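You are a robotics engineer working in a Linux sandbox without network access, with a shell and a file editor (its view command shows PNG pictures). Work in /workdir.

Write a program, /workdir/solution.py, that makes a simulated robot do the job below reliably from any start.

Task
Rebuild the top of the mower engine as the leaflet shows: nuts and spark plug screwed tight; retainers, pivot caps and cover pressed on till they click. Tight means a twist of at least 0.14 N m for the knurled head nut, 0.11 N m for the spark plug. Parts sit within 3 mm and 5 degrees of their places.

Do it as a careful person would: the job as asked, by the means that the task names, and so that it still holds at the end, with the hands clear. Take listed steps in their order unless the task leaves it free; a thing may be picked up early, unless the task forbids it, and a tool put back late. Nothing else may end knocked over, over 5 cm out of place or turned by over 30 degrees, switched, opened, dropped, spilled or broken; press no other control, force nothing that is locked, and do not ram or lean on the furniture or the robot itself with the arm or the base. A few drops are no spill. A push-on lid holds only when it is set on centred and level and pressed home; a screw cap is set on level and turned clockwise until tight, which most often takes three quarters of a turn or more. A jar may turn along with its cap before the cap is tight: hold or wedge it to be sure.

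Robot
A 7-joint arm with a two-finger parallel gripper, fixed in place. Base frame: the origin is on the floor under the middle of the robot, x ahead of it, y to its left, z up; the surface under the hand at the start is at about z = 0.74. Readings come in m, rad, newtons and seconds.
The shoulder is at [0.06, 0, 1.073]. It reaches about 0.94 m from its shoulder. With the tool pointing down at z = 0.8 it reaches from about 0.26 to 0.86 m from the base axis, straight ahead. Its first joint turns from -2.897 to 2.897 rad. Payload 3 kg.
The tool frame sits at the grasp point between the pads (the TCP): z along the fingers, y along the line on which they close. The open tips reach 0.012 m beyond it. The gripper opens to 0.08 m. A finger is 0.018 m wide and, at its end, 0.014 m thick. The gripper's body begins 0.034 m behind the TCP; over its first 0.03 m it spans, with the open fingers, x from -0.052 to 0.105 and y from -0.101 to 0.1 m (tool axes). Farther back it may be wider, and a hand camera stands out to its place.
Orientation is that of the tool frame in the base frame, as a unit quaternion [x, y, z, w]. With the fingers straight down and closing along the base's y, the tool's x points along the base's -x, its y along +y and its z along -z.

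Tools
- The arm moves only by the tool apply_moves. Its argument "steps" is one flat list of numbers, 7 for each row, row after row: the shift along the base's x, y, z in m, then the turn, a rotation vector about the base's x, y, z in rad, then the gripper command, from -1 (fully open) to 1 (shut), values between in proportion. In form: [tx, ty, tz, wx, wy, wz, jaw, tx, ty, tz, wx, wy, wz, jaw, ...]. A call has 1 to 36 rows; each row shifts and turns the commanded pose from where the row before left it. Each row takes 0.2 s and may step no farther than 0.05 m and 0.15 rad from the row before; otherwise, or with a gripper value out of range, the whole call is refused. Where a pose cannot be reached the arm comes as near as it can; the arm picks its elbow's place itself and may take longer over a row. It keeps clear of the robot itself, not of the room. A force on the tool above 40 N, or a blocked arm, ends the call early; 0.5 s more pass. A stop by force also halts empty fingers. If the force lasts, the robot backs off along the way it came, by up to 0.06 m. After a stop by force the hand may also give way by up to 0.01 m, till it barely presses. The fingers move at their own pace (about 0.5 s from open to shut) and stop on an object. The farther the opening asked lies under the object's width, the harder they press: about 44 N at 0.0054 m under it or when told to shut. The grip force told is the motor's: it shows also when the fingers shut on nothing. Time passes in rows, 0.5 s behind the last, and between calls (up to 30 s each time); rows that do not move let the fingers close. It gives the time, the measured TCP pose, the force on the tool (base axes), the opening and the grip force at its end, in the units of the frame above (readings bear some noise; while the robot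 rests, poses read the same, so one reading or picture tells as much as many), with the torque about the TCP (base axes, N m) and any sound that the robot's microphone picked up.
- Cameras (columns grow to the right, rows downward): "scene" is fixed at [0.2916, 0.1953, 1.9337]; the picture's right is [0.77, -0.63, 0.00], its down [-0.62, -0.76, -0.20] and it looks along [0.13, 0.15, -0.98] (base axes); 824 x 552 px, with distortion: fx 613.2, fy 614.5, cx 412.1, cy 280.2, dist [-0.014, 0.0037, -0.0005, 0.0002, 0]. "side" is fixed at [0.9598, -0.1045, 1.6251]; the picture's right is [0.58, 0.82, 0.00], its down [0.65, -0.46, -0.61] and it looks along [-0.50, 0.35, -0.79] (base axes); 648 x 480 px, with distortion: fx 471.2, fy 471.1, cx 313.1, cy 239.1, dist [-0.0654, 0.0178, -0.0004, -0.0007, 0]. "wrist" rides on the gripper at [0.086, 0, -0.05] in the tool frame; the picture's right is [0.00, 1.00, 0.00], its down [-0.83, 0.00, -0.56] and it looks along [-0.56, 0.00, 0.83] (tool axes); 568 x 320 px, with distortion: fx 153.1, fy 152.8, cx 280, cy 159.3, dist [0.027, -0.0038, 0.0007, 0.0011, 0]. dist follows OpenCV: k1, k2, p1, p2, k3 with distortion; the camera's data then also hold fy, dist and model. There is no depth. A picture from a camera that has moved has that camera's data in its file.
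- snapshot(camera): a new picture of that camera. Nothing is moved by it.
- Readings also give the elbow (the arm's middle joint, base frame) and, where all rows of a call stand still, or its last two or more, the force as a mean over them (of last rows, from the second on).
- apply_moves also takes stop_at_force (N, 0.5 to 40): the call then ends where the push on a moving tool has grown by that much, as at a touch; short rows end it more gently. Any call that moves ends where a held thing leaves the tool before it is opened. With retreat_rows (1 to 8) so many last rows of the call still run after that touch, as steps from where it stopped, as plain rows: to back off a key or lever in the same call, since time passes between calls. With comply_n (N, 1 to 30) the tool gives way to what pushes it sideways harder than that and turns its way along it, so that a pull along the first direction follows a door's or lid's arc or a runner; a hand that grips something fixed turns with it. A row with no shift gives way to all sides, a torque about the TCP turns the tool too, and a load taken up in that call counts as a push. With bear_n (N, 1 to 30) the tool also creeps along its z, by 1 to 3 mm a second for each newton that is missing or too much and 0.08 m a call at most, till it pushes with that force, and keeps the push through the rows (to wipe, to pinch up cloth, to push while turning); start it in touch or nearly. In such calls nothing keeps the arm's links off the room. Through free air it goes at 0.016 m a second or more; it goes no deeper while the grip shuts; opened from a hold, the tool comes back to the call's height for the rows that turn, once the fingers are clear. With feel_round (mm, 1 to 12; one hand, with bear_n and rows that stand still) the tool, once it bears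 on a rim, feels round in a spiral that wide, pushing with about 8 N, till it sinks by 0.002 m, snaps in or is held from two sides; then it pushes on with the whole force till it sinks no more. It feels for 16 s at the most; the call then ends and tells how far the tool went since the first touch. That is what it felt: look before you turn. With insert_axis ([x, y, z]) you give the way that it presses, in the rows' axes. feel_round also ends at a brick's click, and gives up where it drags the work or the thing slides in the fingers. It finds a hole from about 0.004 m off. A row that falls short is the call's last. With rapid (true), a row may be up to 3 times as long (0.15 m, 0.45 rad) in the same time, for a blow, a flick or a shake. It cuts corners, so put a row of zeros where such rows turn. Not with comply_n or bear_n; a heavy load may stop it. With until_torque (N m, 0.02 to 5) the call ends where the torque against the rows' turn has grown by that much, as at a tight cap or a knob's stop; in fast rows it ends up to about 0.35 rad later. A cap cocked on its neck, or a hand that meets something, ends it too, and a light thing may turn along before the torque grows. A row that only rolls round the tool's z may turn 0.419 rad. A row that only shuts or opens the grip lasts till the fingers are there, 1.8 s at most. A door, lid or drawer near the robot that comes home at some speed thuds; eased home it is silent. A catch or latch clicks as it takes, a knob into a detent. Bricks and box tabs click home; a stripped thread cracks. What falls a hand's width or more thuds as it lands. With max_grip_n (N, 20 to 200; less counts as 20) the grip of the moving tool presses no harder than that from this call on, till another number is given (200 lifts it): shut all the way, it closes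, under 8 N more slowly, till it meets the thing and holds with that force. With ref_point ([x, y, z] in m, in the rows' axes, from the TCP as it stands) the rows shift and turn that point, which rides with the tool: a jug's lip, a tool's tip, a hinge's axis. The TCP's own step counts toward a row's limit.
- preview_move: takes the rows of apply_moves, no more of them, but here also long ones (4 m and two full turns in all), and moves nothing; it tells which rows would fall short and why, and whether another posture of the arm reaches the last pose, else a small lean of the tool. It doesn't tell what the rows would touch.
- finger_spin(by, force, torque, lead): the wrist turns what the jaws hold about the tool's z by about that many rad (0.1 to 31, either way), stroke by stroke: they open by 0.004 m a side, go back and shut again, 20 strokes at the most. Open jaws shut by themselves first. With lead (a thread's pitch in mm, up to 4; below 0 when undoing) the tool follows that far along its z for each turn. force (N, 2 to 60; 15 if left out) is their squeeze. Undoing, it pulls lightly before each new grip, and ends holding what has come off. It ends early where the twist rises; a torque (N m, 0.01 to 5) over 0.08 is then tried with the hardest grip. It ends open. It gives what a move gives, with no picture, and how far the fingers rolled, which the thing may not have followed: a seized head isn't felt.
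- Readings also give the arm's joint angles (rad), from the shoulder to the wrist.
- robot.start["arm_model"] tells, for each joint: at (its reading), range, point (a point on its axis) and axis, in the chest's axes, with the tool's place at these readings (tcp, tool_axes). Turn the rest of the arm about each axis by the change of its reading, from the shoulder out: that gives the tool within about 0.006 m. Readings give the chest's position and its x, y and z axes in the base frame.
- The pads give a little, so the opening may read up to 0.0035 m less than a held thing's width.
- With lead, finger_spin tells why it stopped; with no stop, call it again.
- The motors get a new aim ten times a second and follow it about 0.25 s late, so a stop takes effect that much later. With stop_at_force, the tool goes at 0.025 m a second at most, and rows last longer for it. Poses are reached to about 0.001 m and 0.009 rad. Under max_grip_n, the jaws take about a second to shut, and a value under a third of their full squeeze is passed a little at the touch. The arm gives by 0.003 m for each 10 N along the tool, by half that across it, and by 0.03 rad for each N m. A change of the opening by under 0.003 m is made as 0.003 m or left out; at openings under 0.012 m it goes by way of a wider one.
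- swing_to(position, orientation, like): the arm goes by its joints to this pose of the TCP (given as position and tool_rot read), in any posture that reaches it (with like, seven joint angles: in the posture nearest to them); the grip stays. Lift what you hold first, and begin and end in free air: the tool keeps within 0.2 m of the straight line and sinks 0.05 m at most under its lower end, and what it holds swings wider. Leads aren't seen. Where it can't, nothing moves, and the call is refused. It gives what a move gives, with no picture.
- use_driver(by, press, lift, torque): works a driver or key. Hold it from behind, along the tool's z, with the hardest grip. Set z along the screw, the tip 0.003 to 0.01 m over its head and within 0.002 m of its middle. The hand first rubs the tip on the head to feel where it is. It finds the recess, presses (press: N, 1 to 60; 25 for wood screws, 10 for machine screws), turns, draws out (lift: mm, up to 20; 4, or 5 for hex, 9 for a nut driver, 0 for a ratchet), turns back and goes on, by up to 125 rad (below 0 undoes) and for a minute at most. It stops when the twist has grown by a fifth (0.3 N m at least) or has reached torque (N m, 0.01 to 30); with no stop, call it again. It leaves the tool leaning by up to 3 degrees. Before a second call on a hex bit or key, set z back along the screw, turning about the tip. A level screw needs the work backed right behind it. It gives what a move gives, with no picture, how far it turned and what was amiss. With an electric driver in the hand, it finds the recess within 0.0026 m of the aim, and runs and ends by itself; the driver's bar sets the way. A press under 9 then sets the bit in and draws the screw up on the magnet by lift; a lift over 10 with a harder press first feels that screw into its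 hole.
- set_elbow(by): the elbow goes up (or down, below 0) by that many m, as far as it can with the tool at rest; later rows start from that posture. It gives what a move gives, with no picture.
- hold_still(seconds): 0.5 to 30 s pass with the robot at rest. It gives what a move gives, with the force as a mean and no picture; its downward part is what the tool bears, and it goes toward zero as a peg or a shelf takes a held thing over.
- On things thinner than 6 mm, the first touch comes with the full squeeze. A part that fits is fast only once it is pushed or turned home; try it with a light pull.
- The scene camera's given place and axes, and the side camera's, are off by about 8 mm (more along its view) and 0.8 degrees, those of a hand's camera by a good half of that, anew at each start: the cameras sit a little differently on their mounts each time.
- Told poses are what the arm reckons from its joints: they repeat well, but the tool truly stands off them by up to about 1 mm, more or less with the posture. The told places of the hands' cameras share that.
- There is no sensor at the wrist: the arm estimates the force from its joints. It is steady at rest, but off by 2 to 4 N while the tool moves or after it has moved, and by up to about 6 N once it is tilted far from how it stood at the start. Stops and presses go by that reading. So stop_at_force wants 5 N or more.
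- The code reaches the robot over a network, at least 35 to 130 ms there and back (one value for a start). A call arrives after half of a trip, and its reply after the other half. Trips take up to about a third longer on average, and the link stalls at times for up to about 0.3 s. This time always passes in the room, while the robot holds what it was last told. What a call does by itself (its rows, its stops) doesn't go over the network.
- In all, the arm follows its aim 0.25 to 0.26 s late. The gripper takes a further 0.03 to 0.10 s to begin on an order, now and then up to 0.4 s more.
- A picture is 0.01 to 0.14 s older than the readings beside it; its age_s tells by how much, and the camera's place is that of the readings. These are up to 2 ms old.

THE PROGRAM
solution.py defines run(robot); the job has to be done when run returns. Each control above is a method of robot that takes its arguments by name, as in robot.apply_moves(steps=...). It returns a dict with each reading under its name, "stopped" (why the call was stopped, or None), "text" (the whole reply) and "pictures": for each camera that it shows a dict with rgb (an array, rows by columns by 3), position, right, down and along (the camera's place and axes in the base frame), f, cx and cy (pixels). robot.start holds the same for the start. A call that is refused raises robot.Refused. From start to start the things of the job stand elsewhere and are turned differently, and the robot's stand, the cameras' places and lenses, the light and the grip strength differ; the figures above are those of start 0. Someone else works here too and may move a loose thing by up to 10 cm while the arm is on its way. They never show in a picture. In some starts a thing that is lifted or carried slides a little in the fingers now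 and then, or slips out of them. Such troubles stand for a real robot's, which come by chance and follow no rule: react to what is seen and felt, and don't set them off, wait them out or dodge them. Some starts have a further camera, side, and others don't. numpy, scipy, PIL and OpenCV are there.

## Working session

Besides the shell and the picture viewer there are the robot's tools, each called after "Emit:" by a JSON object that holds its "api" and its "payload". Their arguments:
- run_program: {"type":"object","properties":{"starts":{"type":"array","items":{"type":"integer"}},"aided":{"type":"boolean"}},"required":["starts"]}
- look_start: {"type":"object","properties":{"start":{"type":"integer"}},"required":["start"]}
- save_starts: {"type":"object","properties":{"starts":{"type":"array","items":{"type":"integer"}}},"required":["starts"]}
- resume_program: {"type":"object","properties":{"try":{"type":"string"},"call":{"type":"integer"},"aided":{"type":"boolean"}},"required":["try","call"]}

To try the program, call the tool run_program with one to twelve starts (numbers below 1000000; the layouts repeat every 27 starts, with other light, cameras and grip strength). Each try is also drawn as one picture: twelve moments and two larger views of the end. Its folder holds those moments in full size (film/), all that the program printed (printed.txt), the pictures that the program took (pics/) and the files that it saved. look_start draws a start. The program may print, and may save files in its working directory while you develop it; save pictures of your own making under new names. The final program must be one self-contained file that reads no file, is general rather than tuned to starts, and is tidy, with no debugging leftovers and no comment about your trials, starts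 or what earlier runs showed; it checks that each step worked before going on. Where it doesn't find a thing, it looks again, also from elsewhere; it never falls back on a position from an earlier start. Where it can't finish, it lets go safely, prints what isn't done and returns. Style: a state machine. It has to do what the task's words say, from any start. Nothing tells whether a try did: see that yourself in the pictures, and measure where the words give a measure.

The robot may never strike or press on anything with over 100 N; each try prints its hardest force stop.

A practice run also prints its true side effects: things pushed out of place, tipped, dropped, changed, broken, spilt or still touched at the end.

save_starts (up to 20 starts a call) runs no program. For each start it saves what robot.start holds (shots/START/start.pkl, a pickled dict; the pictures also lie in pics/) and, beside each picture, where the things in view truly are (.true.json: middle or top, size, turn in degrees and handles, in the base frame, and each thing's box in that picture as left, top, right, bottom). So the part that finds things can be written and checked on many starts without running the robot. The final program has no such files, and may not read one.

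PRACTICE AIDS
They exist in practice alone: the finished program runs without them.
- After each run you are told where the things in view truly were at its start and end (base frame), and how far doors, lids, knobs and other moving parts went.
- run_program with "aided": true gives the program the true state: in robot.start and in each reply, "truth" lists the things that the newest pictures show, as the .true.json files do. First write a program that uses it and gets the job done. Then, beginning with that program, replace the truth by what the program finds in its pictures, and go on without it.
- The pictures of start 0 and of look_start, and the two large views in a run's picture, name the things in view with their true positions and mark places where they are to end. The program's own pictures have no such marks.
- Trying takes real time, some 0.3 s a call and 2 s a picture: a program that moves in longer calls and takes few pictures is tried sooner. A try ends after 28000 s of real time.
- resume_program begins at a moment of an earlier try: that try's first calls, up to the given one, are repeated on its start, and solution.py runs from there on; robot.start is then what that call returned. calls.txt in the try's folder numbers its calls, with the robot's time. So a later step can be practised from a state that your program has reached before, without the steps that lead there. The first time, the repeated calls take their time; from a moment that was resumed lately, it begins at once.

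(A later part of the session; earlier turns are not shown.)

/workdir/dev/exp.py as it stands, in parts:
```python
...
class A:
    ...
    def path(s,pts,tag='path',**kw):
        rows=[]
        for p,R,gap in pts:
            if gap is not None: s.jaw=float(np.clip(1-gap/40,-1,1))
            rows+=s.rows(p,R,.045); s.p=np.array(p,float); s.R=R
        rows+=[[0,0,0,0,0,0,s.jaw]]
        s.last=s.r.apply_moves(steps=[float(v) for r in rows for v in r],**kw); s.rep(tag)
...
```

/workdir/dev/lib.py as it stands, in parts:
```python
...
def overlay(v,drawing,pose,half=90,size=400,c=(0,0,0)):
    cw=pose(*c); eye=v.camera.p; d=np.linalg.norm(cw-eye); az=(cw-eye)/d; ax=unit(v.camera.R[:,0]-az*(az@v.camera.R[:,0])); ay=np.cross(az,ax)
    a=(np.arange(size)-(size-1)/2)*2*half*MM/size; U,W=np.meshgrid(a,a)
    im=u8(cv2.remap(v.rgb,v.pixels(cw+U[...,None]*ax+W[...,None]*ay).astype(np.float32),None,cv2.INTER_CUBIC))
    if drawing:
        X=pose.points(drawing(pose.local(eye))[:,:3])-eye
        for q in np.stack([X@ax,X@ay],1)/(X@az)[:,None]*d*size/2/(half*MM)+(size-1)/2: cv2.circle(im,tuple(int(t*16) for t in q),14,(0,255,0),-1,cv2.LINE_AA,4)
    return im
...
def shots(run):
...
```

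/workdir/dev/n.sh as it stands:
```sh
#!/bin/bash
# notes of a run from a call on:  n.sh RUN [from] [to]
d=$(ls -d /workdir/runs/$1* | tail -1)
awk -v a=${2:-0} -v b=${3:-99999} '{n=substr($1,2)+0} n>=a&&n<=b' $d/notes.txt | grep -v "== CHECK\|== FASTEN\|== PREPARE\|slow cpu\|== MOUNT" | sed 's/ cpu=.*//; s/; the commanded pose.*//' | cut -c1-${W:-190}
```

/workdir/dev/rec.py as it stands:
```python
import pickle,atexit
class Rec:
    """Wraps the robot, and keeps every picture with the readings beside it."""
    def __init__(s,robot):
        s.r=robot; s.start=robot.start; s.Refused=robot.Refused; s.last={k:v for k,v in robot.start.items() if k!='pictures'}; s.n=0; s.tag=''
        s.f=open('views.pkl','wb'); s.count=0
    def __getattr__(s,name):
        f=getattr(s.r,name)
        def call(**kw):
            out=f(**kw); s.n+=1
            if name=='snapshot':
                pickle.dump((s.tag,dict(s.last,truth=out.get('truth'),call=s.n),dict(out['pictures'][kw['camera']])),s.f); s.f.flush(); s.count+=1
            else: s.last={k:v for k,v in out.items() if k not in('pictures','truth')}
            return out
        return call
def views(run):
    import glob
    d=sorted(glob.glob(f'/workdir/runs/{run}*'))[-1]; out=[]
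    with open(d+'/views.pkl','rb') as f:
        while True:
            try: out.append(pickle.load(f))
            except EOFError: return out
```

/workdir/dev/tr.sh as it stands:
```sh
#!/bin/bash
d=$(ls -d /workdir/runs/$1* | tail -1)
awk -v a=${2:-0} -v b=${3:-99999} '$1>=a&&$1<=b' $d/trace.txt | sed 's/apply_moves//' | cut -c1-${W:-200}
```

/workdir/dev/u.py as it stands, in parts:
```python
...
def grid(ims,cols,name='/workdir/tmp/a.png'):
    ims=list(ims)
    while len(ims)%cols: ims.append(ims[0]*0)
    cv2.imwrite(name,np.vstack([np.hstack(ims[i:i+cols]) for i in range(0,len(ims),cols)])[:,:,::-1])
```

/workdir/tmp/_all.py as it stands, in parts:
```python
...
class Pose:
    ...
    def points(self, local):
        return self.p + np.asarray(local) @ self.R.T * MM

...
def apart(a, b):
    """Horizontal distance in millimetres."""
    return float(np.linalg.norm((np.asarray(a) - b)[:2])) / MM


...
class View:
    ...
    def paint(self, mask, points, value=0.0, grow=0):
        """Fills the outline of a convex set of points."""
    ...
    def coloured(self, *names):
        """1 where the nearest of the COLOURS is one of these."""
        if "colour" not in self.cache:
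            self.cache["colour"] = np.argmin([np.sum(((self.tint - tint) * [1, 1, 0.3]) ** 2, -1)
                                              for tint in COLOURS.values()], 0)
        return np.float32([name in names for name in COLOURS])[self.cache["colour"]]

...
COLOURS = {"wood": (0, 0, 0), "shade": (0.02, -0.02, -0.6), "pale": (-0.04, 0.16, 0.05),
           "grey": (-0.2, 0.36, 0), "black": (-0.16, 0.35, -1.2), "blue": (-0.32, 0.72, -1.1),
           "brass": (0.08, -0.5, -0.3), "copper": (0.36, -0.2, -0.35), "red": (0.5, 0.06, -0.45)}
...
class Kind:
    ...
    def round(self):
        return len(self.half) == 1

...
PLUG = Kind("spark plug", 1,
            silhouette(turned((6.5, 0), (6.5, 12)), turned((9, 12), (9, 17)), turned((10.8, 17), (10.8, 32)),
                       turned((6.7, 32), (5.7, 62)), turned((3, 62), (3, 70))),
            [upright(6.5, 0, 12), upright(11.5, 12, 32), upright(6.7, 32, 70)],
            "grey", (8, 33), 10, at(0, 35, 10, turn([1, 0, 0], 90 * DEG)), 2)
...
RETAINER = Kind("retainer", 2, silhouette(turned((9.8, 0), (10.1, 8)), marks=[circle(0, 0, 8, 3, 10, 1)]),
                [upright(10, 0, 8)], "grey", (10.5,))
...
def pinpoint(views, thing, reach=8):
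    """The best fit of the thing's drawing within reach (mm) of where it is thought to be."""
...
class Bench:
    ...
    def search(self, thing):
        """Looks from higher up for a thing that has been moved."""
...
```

```bash
cd /workdir && cat runs/008_start3/solution.py; cut -c1-200 runs/008_start3/printed.txt | grep -v joints; cat runs/009_start3/solution.py;  cut -c1-160 runs/009_start3/printed.txt | grep -v joints | head -40; cat runs/011_start3/solution.py; cut -c1-160 runs/011_start3/printed.txt | grep -v joints | head -20
```

```text
import sys; sys.path.insert(0,'/workdir/dev')
from exp import *
def run(robot):
    a=A(robot)
    R=tool(GAS[3]+np.pi); a.jaw=1-55/40
    a.move(at(GAS,0,50.4,200),R)
    a.move(at(GAS,0,50.4,30)); a.snap('pre')
    a.move(at(GAS,0,50.4,7.3),step=.008)
    a.grip(max_grip_n=20); a.snap('held')
    a.rel(z=40,step=.01); a.snap('held')
    a.move(np.r_[a.p[:2],1.0]); a.call('hold_still',seconds=.5)
    R=tool(ENG[3]+np.pi)
    a.move(at(ENG,0,50.4,80),R)
    a.move(at(ENG,0,50.4,58),step=.008); a.snap('over')
    a.move(at(ENG,0,50.4,40),step=.003,stop_at_force=6); a.snap('on')
    a.move(at(ENG,0,50.4,13),step=.005,stop_at_force=6); a.snap('down')
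    a.grip(48); a.rel(z=80); a.snap('after')
    # head
    a.move(np.r_[a.p[:2],1.05]); a.jaw=-1
    R=tool(HEAD[3]+np.pi/2-np.pi)
    a.move(at(HEAD,0,10,270),R); a.move(at(HEAD,0,10,70)); a.snap('pre')
    a.move(at(HEAD,0,10,13.5),step=.01,stop_at_force=8)
    a.grip(max_grip_n=200); a.snap('held')
    a.rel(z=30,step=.01); a.snap('held'); a.call('hold_still',seconds=.5)
    a.move(np.r_[a.p[:2],1.05]); a.snap('held')
10 hold_still [0.3479, 0.664, 1.0003] [0.1 0.8 0.3] [ 0  0 -2] F [1.5, 1.2, 0.2] T [-0.12, 0.2, 0.0] gap 0.0 33.0 t 15.2  {'mean force': [1.49, 1.25, 0.22]}
      mean force: [1.49, 1.25, 0.22]
30 hold_still [0.1683, 0.5299, 0.8175] [0.3 0.2 0. ] [ 0  2 -4] F [0.8, 1.0, -6.6] T [-0.14, 0.11, -0.06] gap 0.0598 43.2 t 39.3  {'mean force': [0.76, 0.91, -6.6]}
      mean force: [0.76, 0.91, -6.6]
import sys; sys.path.insert(0,'/workdir/dev')
from exp import *
def run(robot):
    a=A(robot)
    R=tool(GAS[3]+np.pi); a.jaw=1
    a.move(at(GAS,0,0,200),R)
    for x,y in [(0,0),(0,-14),(0,14),(16,0),(-16,0),(0,50)]:
        a.move(at(GAS,x,y,18),tag='-')
        a.move(at(GAS,x,y,2),step=.002,stop_at_force=5,tag=f'probe {x} {y}')
        a.move(at(GAS,x,y,18),tag='-')
    a.move(at(GAS,0,0,100)); a.snap('g')
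1 move [0.3178, 0.6223, 0.9549] [ 0.8 -1.  -0.1] [-3  3  1] F [-0.6, 1.2, -0.5] T [-0.09, 0.0, 0.04] gap 0.0 24.7 t 4.4  
2 - [0.3176, 0.6228, 0.7735] [ 0.6 -0.5  0.5] [-3  3 -2] F [1.1, 1.3, 0.3] T [0.01, 0.14, 0.01] gap 0.0 24.6 t 6.1  
3 probe 0 0 [0.318, 0.6229, 0.7675] [ 1.  -0.4 10.5] [-3  3 -2] F [0.4, 0.9, 1.1] T [0.01, 0.08, 0.15] gap 0.0 25.2 t 7.9 stopped in row 6: the force on the too
      stopped in row 6: the force on the tool changed by as much as was asked; the commanded pose now lies on the row's line, as far along as the tool got
4 - [0.3164, 0.6233, 0.7721] [-0.6  0.  -0.9] [-3  3 -2] F [0.6, 1.4, -0.2] T [-0.04, 0.06, 0.11] gap 0.0 24.7 t 8.9  
5 - [0.3086, 0.6118, 0.7723] [ 0.1 -0.4 -0.7] [-4  1 -2] F [1.0, 1.9, 0.6] T [-0.12, 0.16, 0.08] gap 0.0 24.9 t 9.9  
6 probe 0 -14 [0.3086, 0.6123, 0.7672] [ 0.1  0.1 10.2] [-3  3 -2] F [0.0, 1.9, 1.6] T [-0.17, 0.14, 0.13] gap 0.0 25.1 t 11.6 stopped in row 6: the force on th
      stopped in row 6: the force on the tool changed by as much as was asked; the commanded pose now lies on the row's line, as far along as the tool got
7 - [0.3081, 0.6119, 0.7731] [-0.4 -0.3  0.1] [-3  3 -2] F [1.0, 1.8, -0.3] T [-0.01, 0.18, 0.08] gap 0.0 24.8 t 12.6  
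8 - [0.3252, 0.634, 0.7727] [-0.3 -0.4 -0.3] [-3  3 -2] F [-0.3, 1.3, -0.7] T [0.01, 0.11, 0.07] gap 0.0 24.7 t 13.6  
9 probe 0 14 [0.325, 0.6343, 0.7673] [-0.5 -0.1 10.3] [-3  3 -2] F [-0.2, 1.2, 1.7] T [-0.04, 0.17, 0.09] gap 0.0 25.0 t 15.1 stopped in row 5: the force on the
      stopped in row 5: the force on the tool changed by as much as was asked; the commanded pose now lies on the row's line, as far along as the tool got
10 - [0.3259, 0.6346, 0.7735] [0.4 0.2 0.5] [-3  3 -2] F [0.2, 1.2, -0.6] T [-0.09, 0.18, -0.04] gap 0.0 25.3 t 16.1  
11 - [0.3303, 0.6133, 0.7731] [ 0.6 -0.2  0.1] [-2  1 -4] F [-0.1, 2.0, 1.0] T [-0.1, -0.01, -0.07] gap 0.0 24.6 t 17.1  
12 probe 16 0 [0.3297, 0.6135, 0.7672] [ 0.  -0.  10.2] [-2  1 -4] F [0.6, 0.2, 1.5] T [-0.03, 0.12, -0.06] gap 0.0 24.6 t 18.7 stopped in row 5: the force on t
      stopped in row 5: the force on the tool changed by as much as was asked; the commanded pose now lies on the row's line, as far along as the tool got
13 - [0.3297, 0.6132, 0.7728] [ 0.  -0.3 -0.2] [-2  1 -4] F [1.4, 1.6, 0.7] T [-0.1, 0.18, -0.2] gap 0.0 24.6 t 19.6  
14 - [0.3044, 0.6326, 0.7735] [ 0.1 -0.5  0.5] [-2  1 -4] F [-0.2, 1.4, -1.2] T [-0.12, -0.06, -0.13] gap 0.0 24.4 t 20.6  
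15 probe -16 0 [0.3049, 0.6329, 0.7675] [ 0.6 -0.2 10.5] [-2  1 -4] F [0.9, 1.8, 0.1] T [-0.26, 0.09, -0.15] gap 0.0 24.4 t 22.4 stopped in row 6: the force on 
      stopped in row 6: the force on the tool changed by as much as was asked; the commanded pose now lies on the row's line, as far along as the tool got
16 - [0.3034, 0.6331, 0.7728] [-0.9  0.  -0.2] [-2  1 -4] F [1.0, 1.1, -0.9] T [-0.11, 0.08, -0.21] gap 0.0 25.0 t 23.3  
17 - [0.3469, 0.6625, 0.7731] [-0.6 -0.4  0.1] [-3  3 -4] F [2.0, 1.2, 0.2] T [-0.19, 0.25, 0.02] gap 0.0 24.8 t 24.5  
18 probe 0 50 [0.3467, 0.6626, 0.7672] [-0.8 -0.3 10.2] [-2  1 -4] F [0.3, 0.6, 0.9] T [-0.18, 0.13, -0.03] gap 0.0 25.2 t 26.0 stopped in row 5: the force on t
      stopped in row 5: the force on the tool changed by as much as was asked; the commanded pose now lies on the row's line, as far along as the tool got
19 - [0.348, 0.6633, 0.7731] [0.5 0.4 0.1] [-2  1 -4] F [0.4, 0.9, -1.1] T [-0.16, 0.13, -0.08] gap 0.0 25.2 t 27.0  
20 move [0.3172, 0.6238, 0.8549] [ 0.2  0.5 -0.1] [-2  1 -4] F [0.7, 0.9, 0.2] T [-0.04, 0.04, -0.01] gap 0.0 24.7 t 28.3  
import sys; sys.path.insert(0,'/workdir/dev')
from exp import *
def pose(F,P,th,gap,y=10):
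    z=np.array([np.cos(th),-np.sin(th)]); u=np.array([np.sin(th),np.cos(th)])
    t=np.array(P)-12*z+gap/2*u
    R=Rot.from_euler('z',F[3])*Rot.from_euler('y',-(np.pi/2-th))*tool(np.pi/2)
    return at(F,t[0],y,t[1]),R,gap
def run(robot):
    a=A(robot); F=np.r_[GAS[:2],.74,GAS[3]]; th=D(50)
    a.move(*pose(F,(-70,200),th,80)[:2])
    a.move(*pose(F,(-68,20),th,80)[:2])
    a.move(*pose(F,(-68,0),th,80)[:2],step=.002,stop_at_force=5); a.snap('a')
    h=(a.p[2]-pose(F,(-68,0),th,80)[0][2])*1000; print('tip corner height at touch',h)
    for P in [(-58,h+.7),(-54,h+.7),(-53,h+4),(-52,h+8),(-50,h+14),(-48,h+22),(-45,h+30)]:
        a.move(*pose(F,P,th,80)[:2],step=.002); a.snap('%d %d'%P)
1 move [0.2866, 0.6595, 0.9747] [ 0.8 -0.4 -0.2] [0 0 0] F [1.9, 0.5, 0.2] T [-0.11, 0.32, -0.13] gap 0.08 0.0 t 2.6  
2 move [0.2869, 0.6585, 0.7946] [-0.5 -0.2 -0.3] [ 0 -2  1] F [0.2, 0.8, 0.1] T [-0.14, 0.12, 0.06] gap 0.08 0.0 t 4.3  
3 move [0.2875, 0.6584, 0.7841] [ 0.1 -0.3  9.2] [2 1 0] F [1.6, 0.8, 1.5] T [-0.17, 0.24, 0.06] gap 0.08 0.0 t 6.5 stopped in row 8: the force on the tool chan
tip corner height at touch 9.195962295110771
5 move [0.2958, 0.6524, 0.7841] [ 0.5 -0.2 -0.7] [ 0 -2  1] F [1.4, 1.2, 0.3] T [-0.31, 0.22, 0.02] gap 0.08 0.0 t 8.4  
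7 move [0.299, 0.6501, 0.7843] [ 0.5 -0.1 -0.5] [ 0 -2  1] F [1.2, 1.4, 0.6] T [-0.26, 0.31, 0.0] gap 0.08 0.1 t 9.6  
9 move [0.2993, 0.6495, 0.7877] [ 0.  -0.1 -0.4] [ 0 -2  1] F [2.0, 1.8, 1.1] T [-0.26, 0.37, -0.07] gap 0.08 0.0 t 10.8  
11 move [0.3003, 0.649, 0.7912] [ 0.2  0.  -0.9] [ 0 -2  1] F [1.6, 1.2, 1.7] T [-0.19, 0.44, 0.01] gap 0.08 0.0 t 12.2  
13 move [0.3025, 0.6476, 0.7973] [ 0.8 -0.1 -0.8] [ 0 -2  1] F [0.6, 0.8, -0.2] T [-0.25, 0.24, 0.08] gap 0.08 0.1 t 13.9  
15 move [0.304, 0.6467, 0.8051] [ 0.8  0.2 -1. ] [ 0 -2  1] F [1.2, 1.3, 0.0] T [-0.24, 0.32, -0.05] gap 0.08 0.0 t 15.7  
17 move [0.3061, 0.6448, 0.8139] [ 0.5  0.1 -0.2] [ 0 -2  1] F [1.1, 2.2, 0.0] T [-0.29, 0.15, -0.15] gap 0.08 0.0 t 17.5  
```

```bash
cd /workdir && dev/n.sh 052_start10 119 150 | cut -c1-150; dev/tr.sh 052_start10 124 134 | cut -c1-120; grep -h " sight " runs/05[012]*/notes.txt | grep -v "^$" | python -c "
import sys,re,collections
D=collections.defaultdict(list)
for l in sys.stdin:
    m=re.search(r'sight (.*) match=(\S+) seen=(\S+) share=(\S+)',l); D[m[1]].append((float(m[2]),float(m[4])))
for k,v in D.items(): print(k,len(v),sorted(v)[:40:1] if k!='nut' else sorted(v)[-70::3])
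" | cut -c1-420
```

```text
[119 v24 t204] !! {'stopped': 'stopped in row 5: the held thing left the tool
[119 v24 t204] TROUBLE the arm was stopped on its way 
[119 v24 t204] == RECOVER head
[120 v24 t207] == FETCH head
[120 v24 t207] relocate head at=(-230.0,-103.4,-126.0)
[124 v25 t215] sight head match=0.84 seen=1.00 share=0.90 moved=9.3
[126 v26 t217] sight head match=0.78 seen=0.97 share=0.89 moved=0.21
[132 v26 t225] !! {'stopped': 'stopped in row 1: the force on the tool passed its limit at 40 N (the readings are from after the stop)
[132 v26 t225] grip head gap=63.0 force=0.10 miss=(-0.47,-0.00,-0.90) cost=10.0
[132 v26 t225] TROUBLE the fingers did not close on the head as they should 
[132 v26 t225] == RECOVER head
[133 v26 t228] == FETCH head
[133 v26 t228] relocate head at=(-228.0,-112.4,-126.0)
[135 v27 t231] sight head match=0.80 seen=0.91 share=0.84 moved=17.4
[137 v28 t233] sight head match=0.74 seen=0.96 share=0.88 moved=0.21
[144 v28 t242] !! {'stopped': 'stopped in row 1: the force on the tool passed its limit at 40 N (the readings are from after the stop)
[144 v28 t242] grip head gap=59.8 force=44.2 miss=(0.10,-0.00,-0.90) cost=10.0
[146 v28 t246] !! {'stopped': 'stopped in row 5: the held thing left the tool
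[146 v28 t246] TROUBLE the arm was stopped on its way 
[146 v28 t246] == RECOVER head
[148 v28 t250] == SURVEY head
125  n3  t216.7 p[0.3309, -0.0726, 0.8341] F[-0.5, -0.6, -1.3] T[0.17, 0.02, -0.03] g0.0742 0.2 q[-0.262, -0.068, 0.045,
127  n3  t218.1 p[0.3244, -0.0733, 0.8151] F[-1.6, -1.0, -2.4] T[0.17, 0.17, 0.0] g0.0742 0.0 q[-0.271, -0.003, 0.038, 2
128  n10 {'stop_at_force': 8} t220.6 p[0.315, -0.0748, 0.7881] F[-0.6, -0.5, 2.4] T[0.09, 0.04, 0.04] g0.0742 0.0 q[-0.2
129  n3  t221.8 p[0.315, -0.0748, 0.7881] F[-0.7, -0.5, 2.8] T[0.1, 0.03, 0.04] g0.0742 0.1 q[-0.279, 0.096, 0.017, 2.89
130  n3  t222.9 p[0.3151, -0.0752, 0.7879] F[-0.7, 1.1, 6.6] T[0.08, -0.04, 0.0] g0.0742 0.1 q[-0.283, 0.094, 0.014, 2.9
131  n3  t224.1 p[0.3151, -0.0752, 0.7879] F[-0.6, 1.2, 7.1] T[0.06, -0.04, 0.01] g0.0742 0.0 q[-0.283, 0.094, 0.014, 2.
132  n1  t224.8 p[0.3146, -0.075, 0.788] F[-0.6, -1.0, 0.6] T[0.08, -0.15, -0.08] g0.063 0.1 q[-0.283, 0.093, 0.014, 2.9
133  n13 {'stop_at_force': 20} t227.9 p[0.3302, -0.0726, 0.8301] F[-0.5, -1.4, -8.9] T[0.07, 0.04, -0.24] g0.0598 44.3 q
134  n3  t230.9 p[0.3316, -0.0724, 0.8339] F[0.5, -0.5, -3.0] T[-0.1, 0.18, -0.22] g0.0739 0.1 q[-0.258, -0.066, 0.044, Traceback (most recent call last):
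  File "<string>", line 5, in <module>
    m=re.search(r'sight (.*) match=(\S+) seen=(\S+) share=(\S+)',l); D[m[1]].append((float(m[2]),float(m[4])))
                                                                       ~^^^
TypeError: 'NoneType' object is not subscriptable
```

```bash
cd /workdir && grep -h " sight .*match" runs/05[012]*/notes.txt | python -c "
import sys,re,collections
D=collections.defaultdict(list)
for l in sys.stdin:
    m=re.search(r'sight (.*) match=(\S+) seen=(\S+) share=(\S+)',l); D[m[1]].append((float(m[2]),float(m[4])))
import numpy as np
for k,v in D.items(): print(k,len(v),np.percentile([a for a,b in v],[0,5,10,25,50]).round(2),np.percentile([b for a,b in v],[0,5,10,25,50]).round(2))
" | cut -c1-420; cat dev/ed.py; cat dev/hard.py | head -40
```

```text
cover 27 [0.4  0.91 0.92 0.96 0.98] [0.   0.79 0.79 0.81 0.83]
gasket 20 [0.8  0.84 0.84 0.86 0.88] [0.73 0.73 0.73 0.74 0.74]
retainer 50 [0.16 0.71 0.74 0.75 0.78] [0.   0.19 0.21 0.25 0.28]
head 46 [0.18 0.21 0.26 0.33 0.75] [0.35 0.38 0.42 0.66 0.69]
nut 75 [0.22 0.32 0.34 0.38 0.81] [0.06 0.71 0.75 0.78 0.89]
spark plug 18 [0.47 0.47 0.49 0.57 0.64] [0.18 0.2  0.2  0.23 0.48]
spring 14 [0.88 0.91 0.93 1.   1.  ] [0.9  0.91 0.92 0.96 0.98]
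rocker 20 [0.66 0.72 0.76 0.8  0.85] [0.51 0.61 0.62 0.73 0.76]
push rod 16 [0.22 0.24 0.25 0.34 0.9 ] [1. 1. 1. 1. 1.]
pivot cap 13 [0.26 0.68 0.96 0.96 1.  ] [0.   0.53 0.89 0.93 0.96]
def sub(f,a,b,n=1):
    import glob
    f=glob.glob(f'/workdir/src/{f}_*.py')[0] if len(f)<=2 else f
    s=open(f).read(); assert a in s,(f,a); assert n==0 or s.count(a)==1,(f,a,s.count(a)); open(f,'w').write(s.replace(a,b))
def redef(f,name,new):
    """replace a def (function or method) by new text"""
    import glob,re
    f=glob.glob(f'/workdir/src/{f}_*.py')[0]
    L=open(f).read().split('\n'); k=[i for i,l in enumerate(L) if re.match(r' *def %s\('%name,l)]; assert len(k)==1,(name,k); k=k[0]
    ind=len(L[k])-len(L[k].lstrip()); e=k+1
    while e<len(L) and (not L[e].strip() or len(L[e])-len(L[e].lstrip())>ind): e+=1
    while not L[e-1].strip(): e-=1
    L[k:e]=new.strip('\n').split('\n') if new.strip() else []
    open(f,'w').write('\n'.join(L))
import sys,time; sys.path.insert(0,'/workdir/dev')
from lib import *
job=loadjob('045_start2',112)
def setup(L):
    deck,m=calib(L); T=things(L); job.level=deck(z=-DECK)[2]; job.chain.effort=0
    g=[t for t in T if t.kind is GASKET][0]
    job.deck=deck; job.fixed=[t for t in T if t.kind in (BLOCK,LEAFLET,HOLDER)]+[Thing(STAND,g.pose)]; job.loose=[t for t in T if t not in job.fixed and t is not g]; job.mounted=[]; job.load=None
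    for h in job.all_of(HOLDER): job.loose+=[Thing(ROD,h.pose.moved(x,0,5)) for x in ROD_SLOTS]
    return job
if __name__=='__main__':
  for L in map(int,sys.argv[1:]):
    setup(L); deck=job.deck
    ahead=[Thing(HEAD,deck.raised(HEAD_TOP)),Thing(PLUG,deck.moved(0,PLUG_Y,HEAD_TOP-12))]
    rods=job.all_of(ROD)
    for t in job.loose:
        if t.kind is ROD: continue
        job.chain.effort=0; t0=time.time()
        def ok(things,choice,care=6.0):
            job.chain.effort=0
            try: return int(bool(job.plan_pick(t,choice,planner=Planner(job.chain,job.level,things,care))))
            except Trouble: return 'E'
        if t.kind is not HEAD and ok(job.fixed+ahead+rods,plain_grasps(t.kind))==1: continue
        if t.kind is HEAD and ok(job.fixed+rods,plain_grasps(t.kind))==1: continue
        mk=makeshift_grasps(t.kind)
        print(L,t.kind.name,deck.local(t.patch.p)[:2].round(),'yaw %.0f'%(wrap(t.patch.yaw-deck.yaw)/DEG),'r %.2f'%job.chain.radius(t.pose.p),'az %.0f'%(wrap(job.chain.azimuth(t.pose.p)-deck.yaw)/DEG),'plain/no head',ok(job.fixed+rods,plain_grasps(t.kind)),'mk6',ok(job.fixed+rods,mk),'mk2.5',ok(job.fixed+rods,mk,2.5),'norods+head',ok(job.fixed+ahead,plain_grasps(t.kind)),ok(job.fixed+ahead,mk,2.5),'%.0fs'%(time.time()-t0),flush=True)
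```

```bash
cd /workdir && grep " sight .*match" runs/05[012]*/notes.txt | grep -E "plug|rod|head" | python -c "
import sys,re,collections
D=collections.defaultdict(list)
for l in sys.stdin:
    m=re.search(r'runs/(\S+)/notes.txt:\[(\d+) v(\d+).*sight (.*) match=(\S+) seen=(\S+) share=(\S+)',l); D[(m[4],m[1])].append('v%s:%s/%s'%(m[3],m[5],m[7]))
for k,v in sorted(D.items()): print(k,' '.join(v[:9]))
"
```

```text
('head', '050_start3') v21:0.67/0.70
('head', '050_start6') v22:0.80/0.83
('head', '051_start0') v25:0.78/0.74
('head', '051_start1') v14:0.78/0.80 v26:0.75/0.69
('head', '051_start2') v14:0.73/0.79 v26:0.75/0.69
('head', '051_start4') v14:0.79/0.86 v24:0.78/0.67 v28:0.26/0.37 v30:0.18/0.67 v32:0.28/0.68 v34:0.33/0.65 v36:0.33/0.65 v38:0.36/0.67 v40:0.30/0.45
('head', '051_start7') v14:0.78/0.83 v24:0.74/0.69
('head', '051_start8') v14:0.80/0.85 v26:0.81/0.69
('head', '052_start10') v24:0.78/0.89 v25:0.84/0.90 v26:0.78/0.89 v27:0.80/0.84 v28:0.74/0.88 v36:0.80/0.76
('head', '052_start13') v15:0.80/0.79 v17:0.80/0.79 v28:0.76/0.64
('head', '052_start17') v27:0.75/0.80
('head', '052_start18') v30:0.75/0.87
('head', '052_start2') v15:0.75/0.79 v30:0.75/0.68
('head', '052_start3') v24:0.69/0.69
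('head', '052_start5') v31:0.72/0.84
('head', '052_start8') v15:0.76/0.85 v32:0.81/0.68
('push rod', '050_start6') v54:0.96/1.00 v58:0.87/1.00
('push rod', '051_start0') v60:0.92/1.00 v64:0.96/1.00
('push rod', '051_start1') v59:0.96/1.00 v62:1.00/1.00 v63:0.88/1.00
('push rod', '051_start2') v65:0.24/1.00 v67:0.32/1.00 v69:0.22/1.00 v78:0.26/1.00 v80:0.41/1.00 v82:0.35/1.00 v91:0.97/1.00
('push rod', '051_start7') v57:0.96/1.00 v61:1.00/1.00
('spark plug', '050_start3') v36:0.59/0.81
('spark plug', '050_start6') v38:0.69/0.88
('spark plug', '051_start0') v42:0.57/0.39 v43:0.57/0.78
('spark plug', '051_start1') v42:0.73/0.74
('spark plug', '051_start2') v43:0.79/0.25 v44:0.79/0.26 v45:0.68/0.89
('spark plug', '051_start5') v24:0.50/0.18 v26:0.57/0.20 v28:0.47/0.21 v30:0.47/0.22 v32:0.66/0.20
('spark plug', '051_start7') v39:0.69/0.55 v40:0.63/0.64
('spark plug', '051_start8') v42:0.66/0.85
('spark plug', '052_start18') v25:0.64/0.72
('spark plug', '052_start5') v26:0.60/0.42
```

```bash
cd /workdir && cat > tmp/s.py <<'E'
import sys; sys.path.insert(0,'/workdir/dev')
from lib import *
ims=[]
for run,ks in (('051_start5',(24,28,32)),('051_start2',(43,)),('051_start0',(22,42)),('052_start5',(26,))):
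    V=shots(run)
    for k in ks:
        v=V[k]; t=min([t for t in v.things if t.kind in (PLUG,RETAINER)],key=lambda t:apart(t.pose.p,v.hand.p))
        f=pinpoint([v],t); t.pose=f.pose
        mask=np.zeros_like(v.open); v.paint(mask,t.pose.points(t.kind.core),1.0); mask*=v.open
        print(run,k,t.kind.name,round(f.match,2),{c:round(float(np.sum(mask*v.coloured(c))/mask.sum()),2) for c in COLOURS if np.sum(mask*v.coloured(c))>0})
        ims.append(overlay(v,t.kind.drawing,t.pose,50,300,(0,0,35*(t.kind is PLUG))))
grid(ims,4)
E
python tmp/s.py
```

```text
051_start5 24 spark plug 0.5 {'shade': 0.36, 'pale': 0.06, 'grey': 0.18, 'black': 0.4}
051_start5 28 spark plug 0.47 {'shade': 0.27, 'pale': 0.1, 'grey': 0.21, 'black': 0.41}
051_start5 32 spark plug 0.66 {'shade': 0.35, 'pale': 0.06, 'grey': 0.2, 'black': 0.39}
051_start2 43 spark plug 0.79 {'shade': 0.23, 'pale': 0.12, 'grey': 0.25, 'black': 0.39}
051_start0 22 retainer 0.9 {'wood': 0.01, 'shade': 0.22, 'pale': 0.05, 'grey': 0.67, 'black': 0.04}
051_start0 42 spark plug 0.57 {'shade': 0.17, 'pale': 0.01, 'grey': 0.39, 'black': 0.43}
052_start5 26 spark plug 0.6 {'shade': 0.33, 'pale': 0.12, 'grey': 0.42, 'black': 0.13}
```

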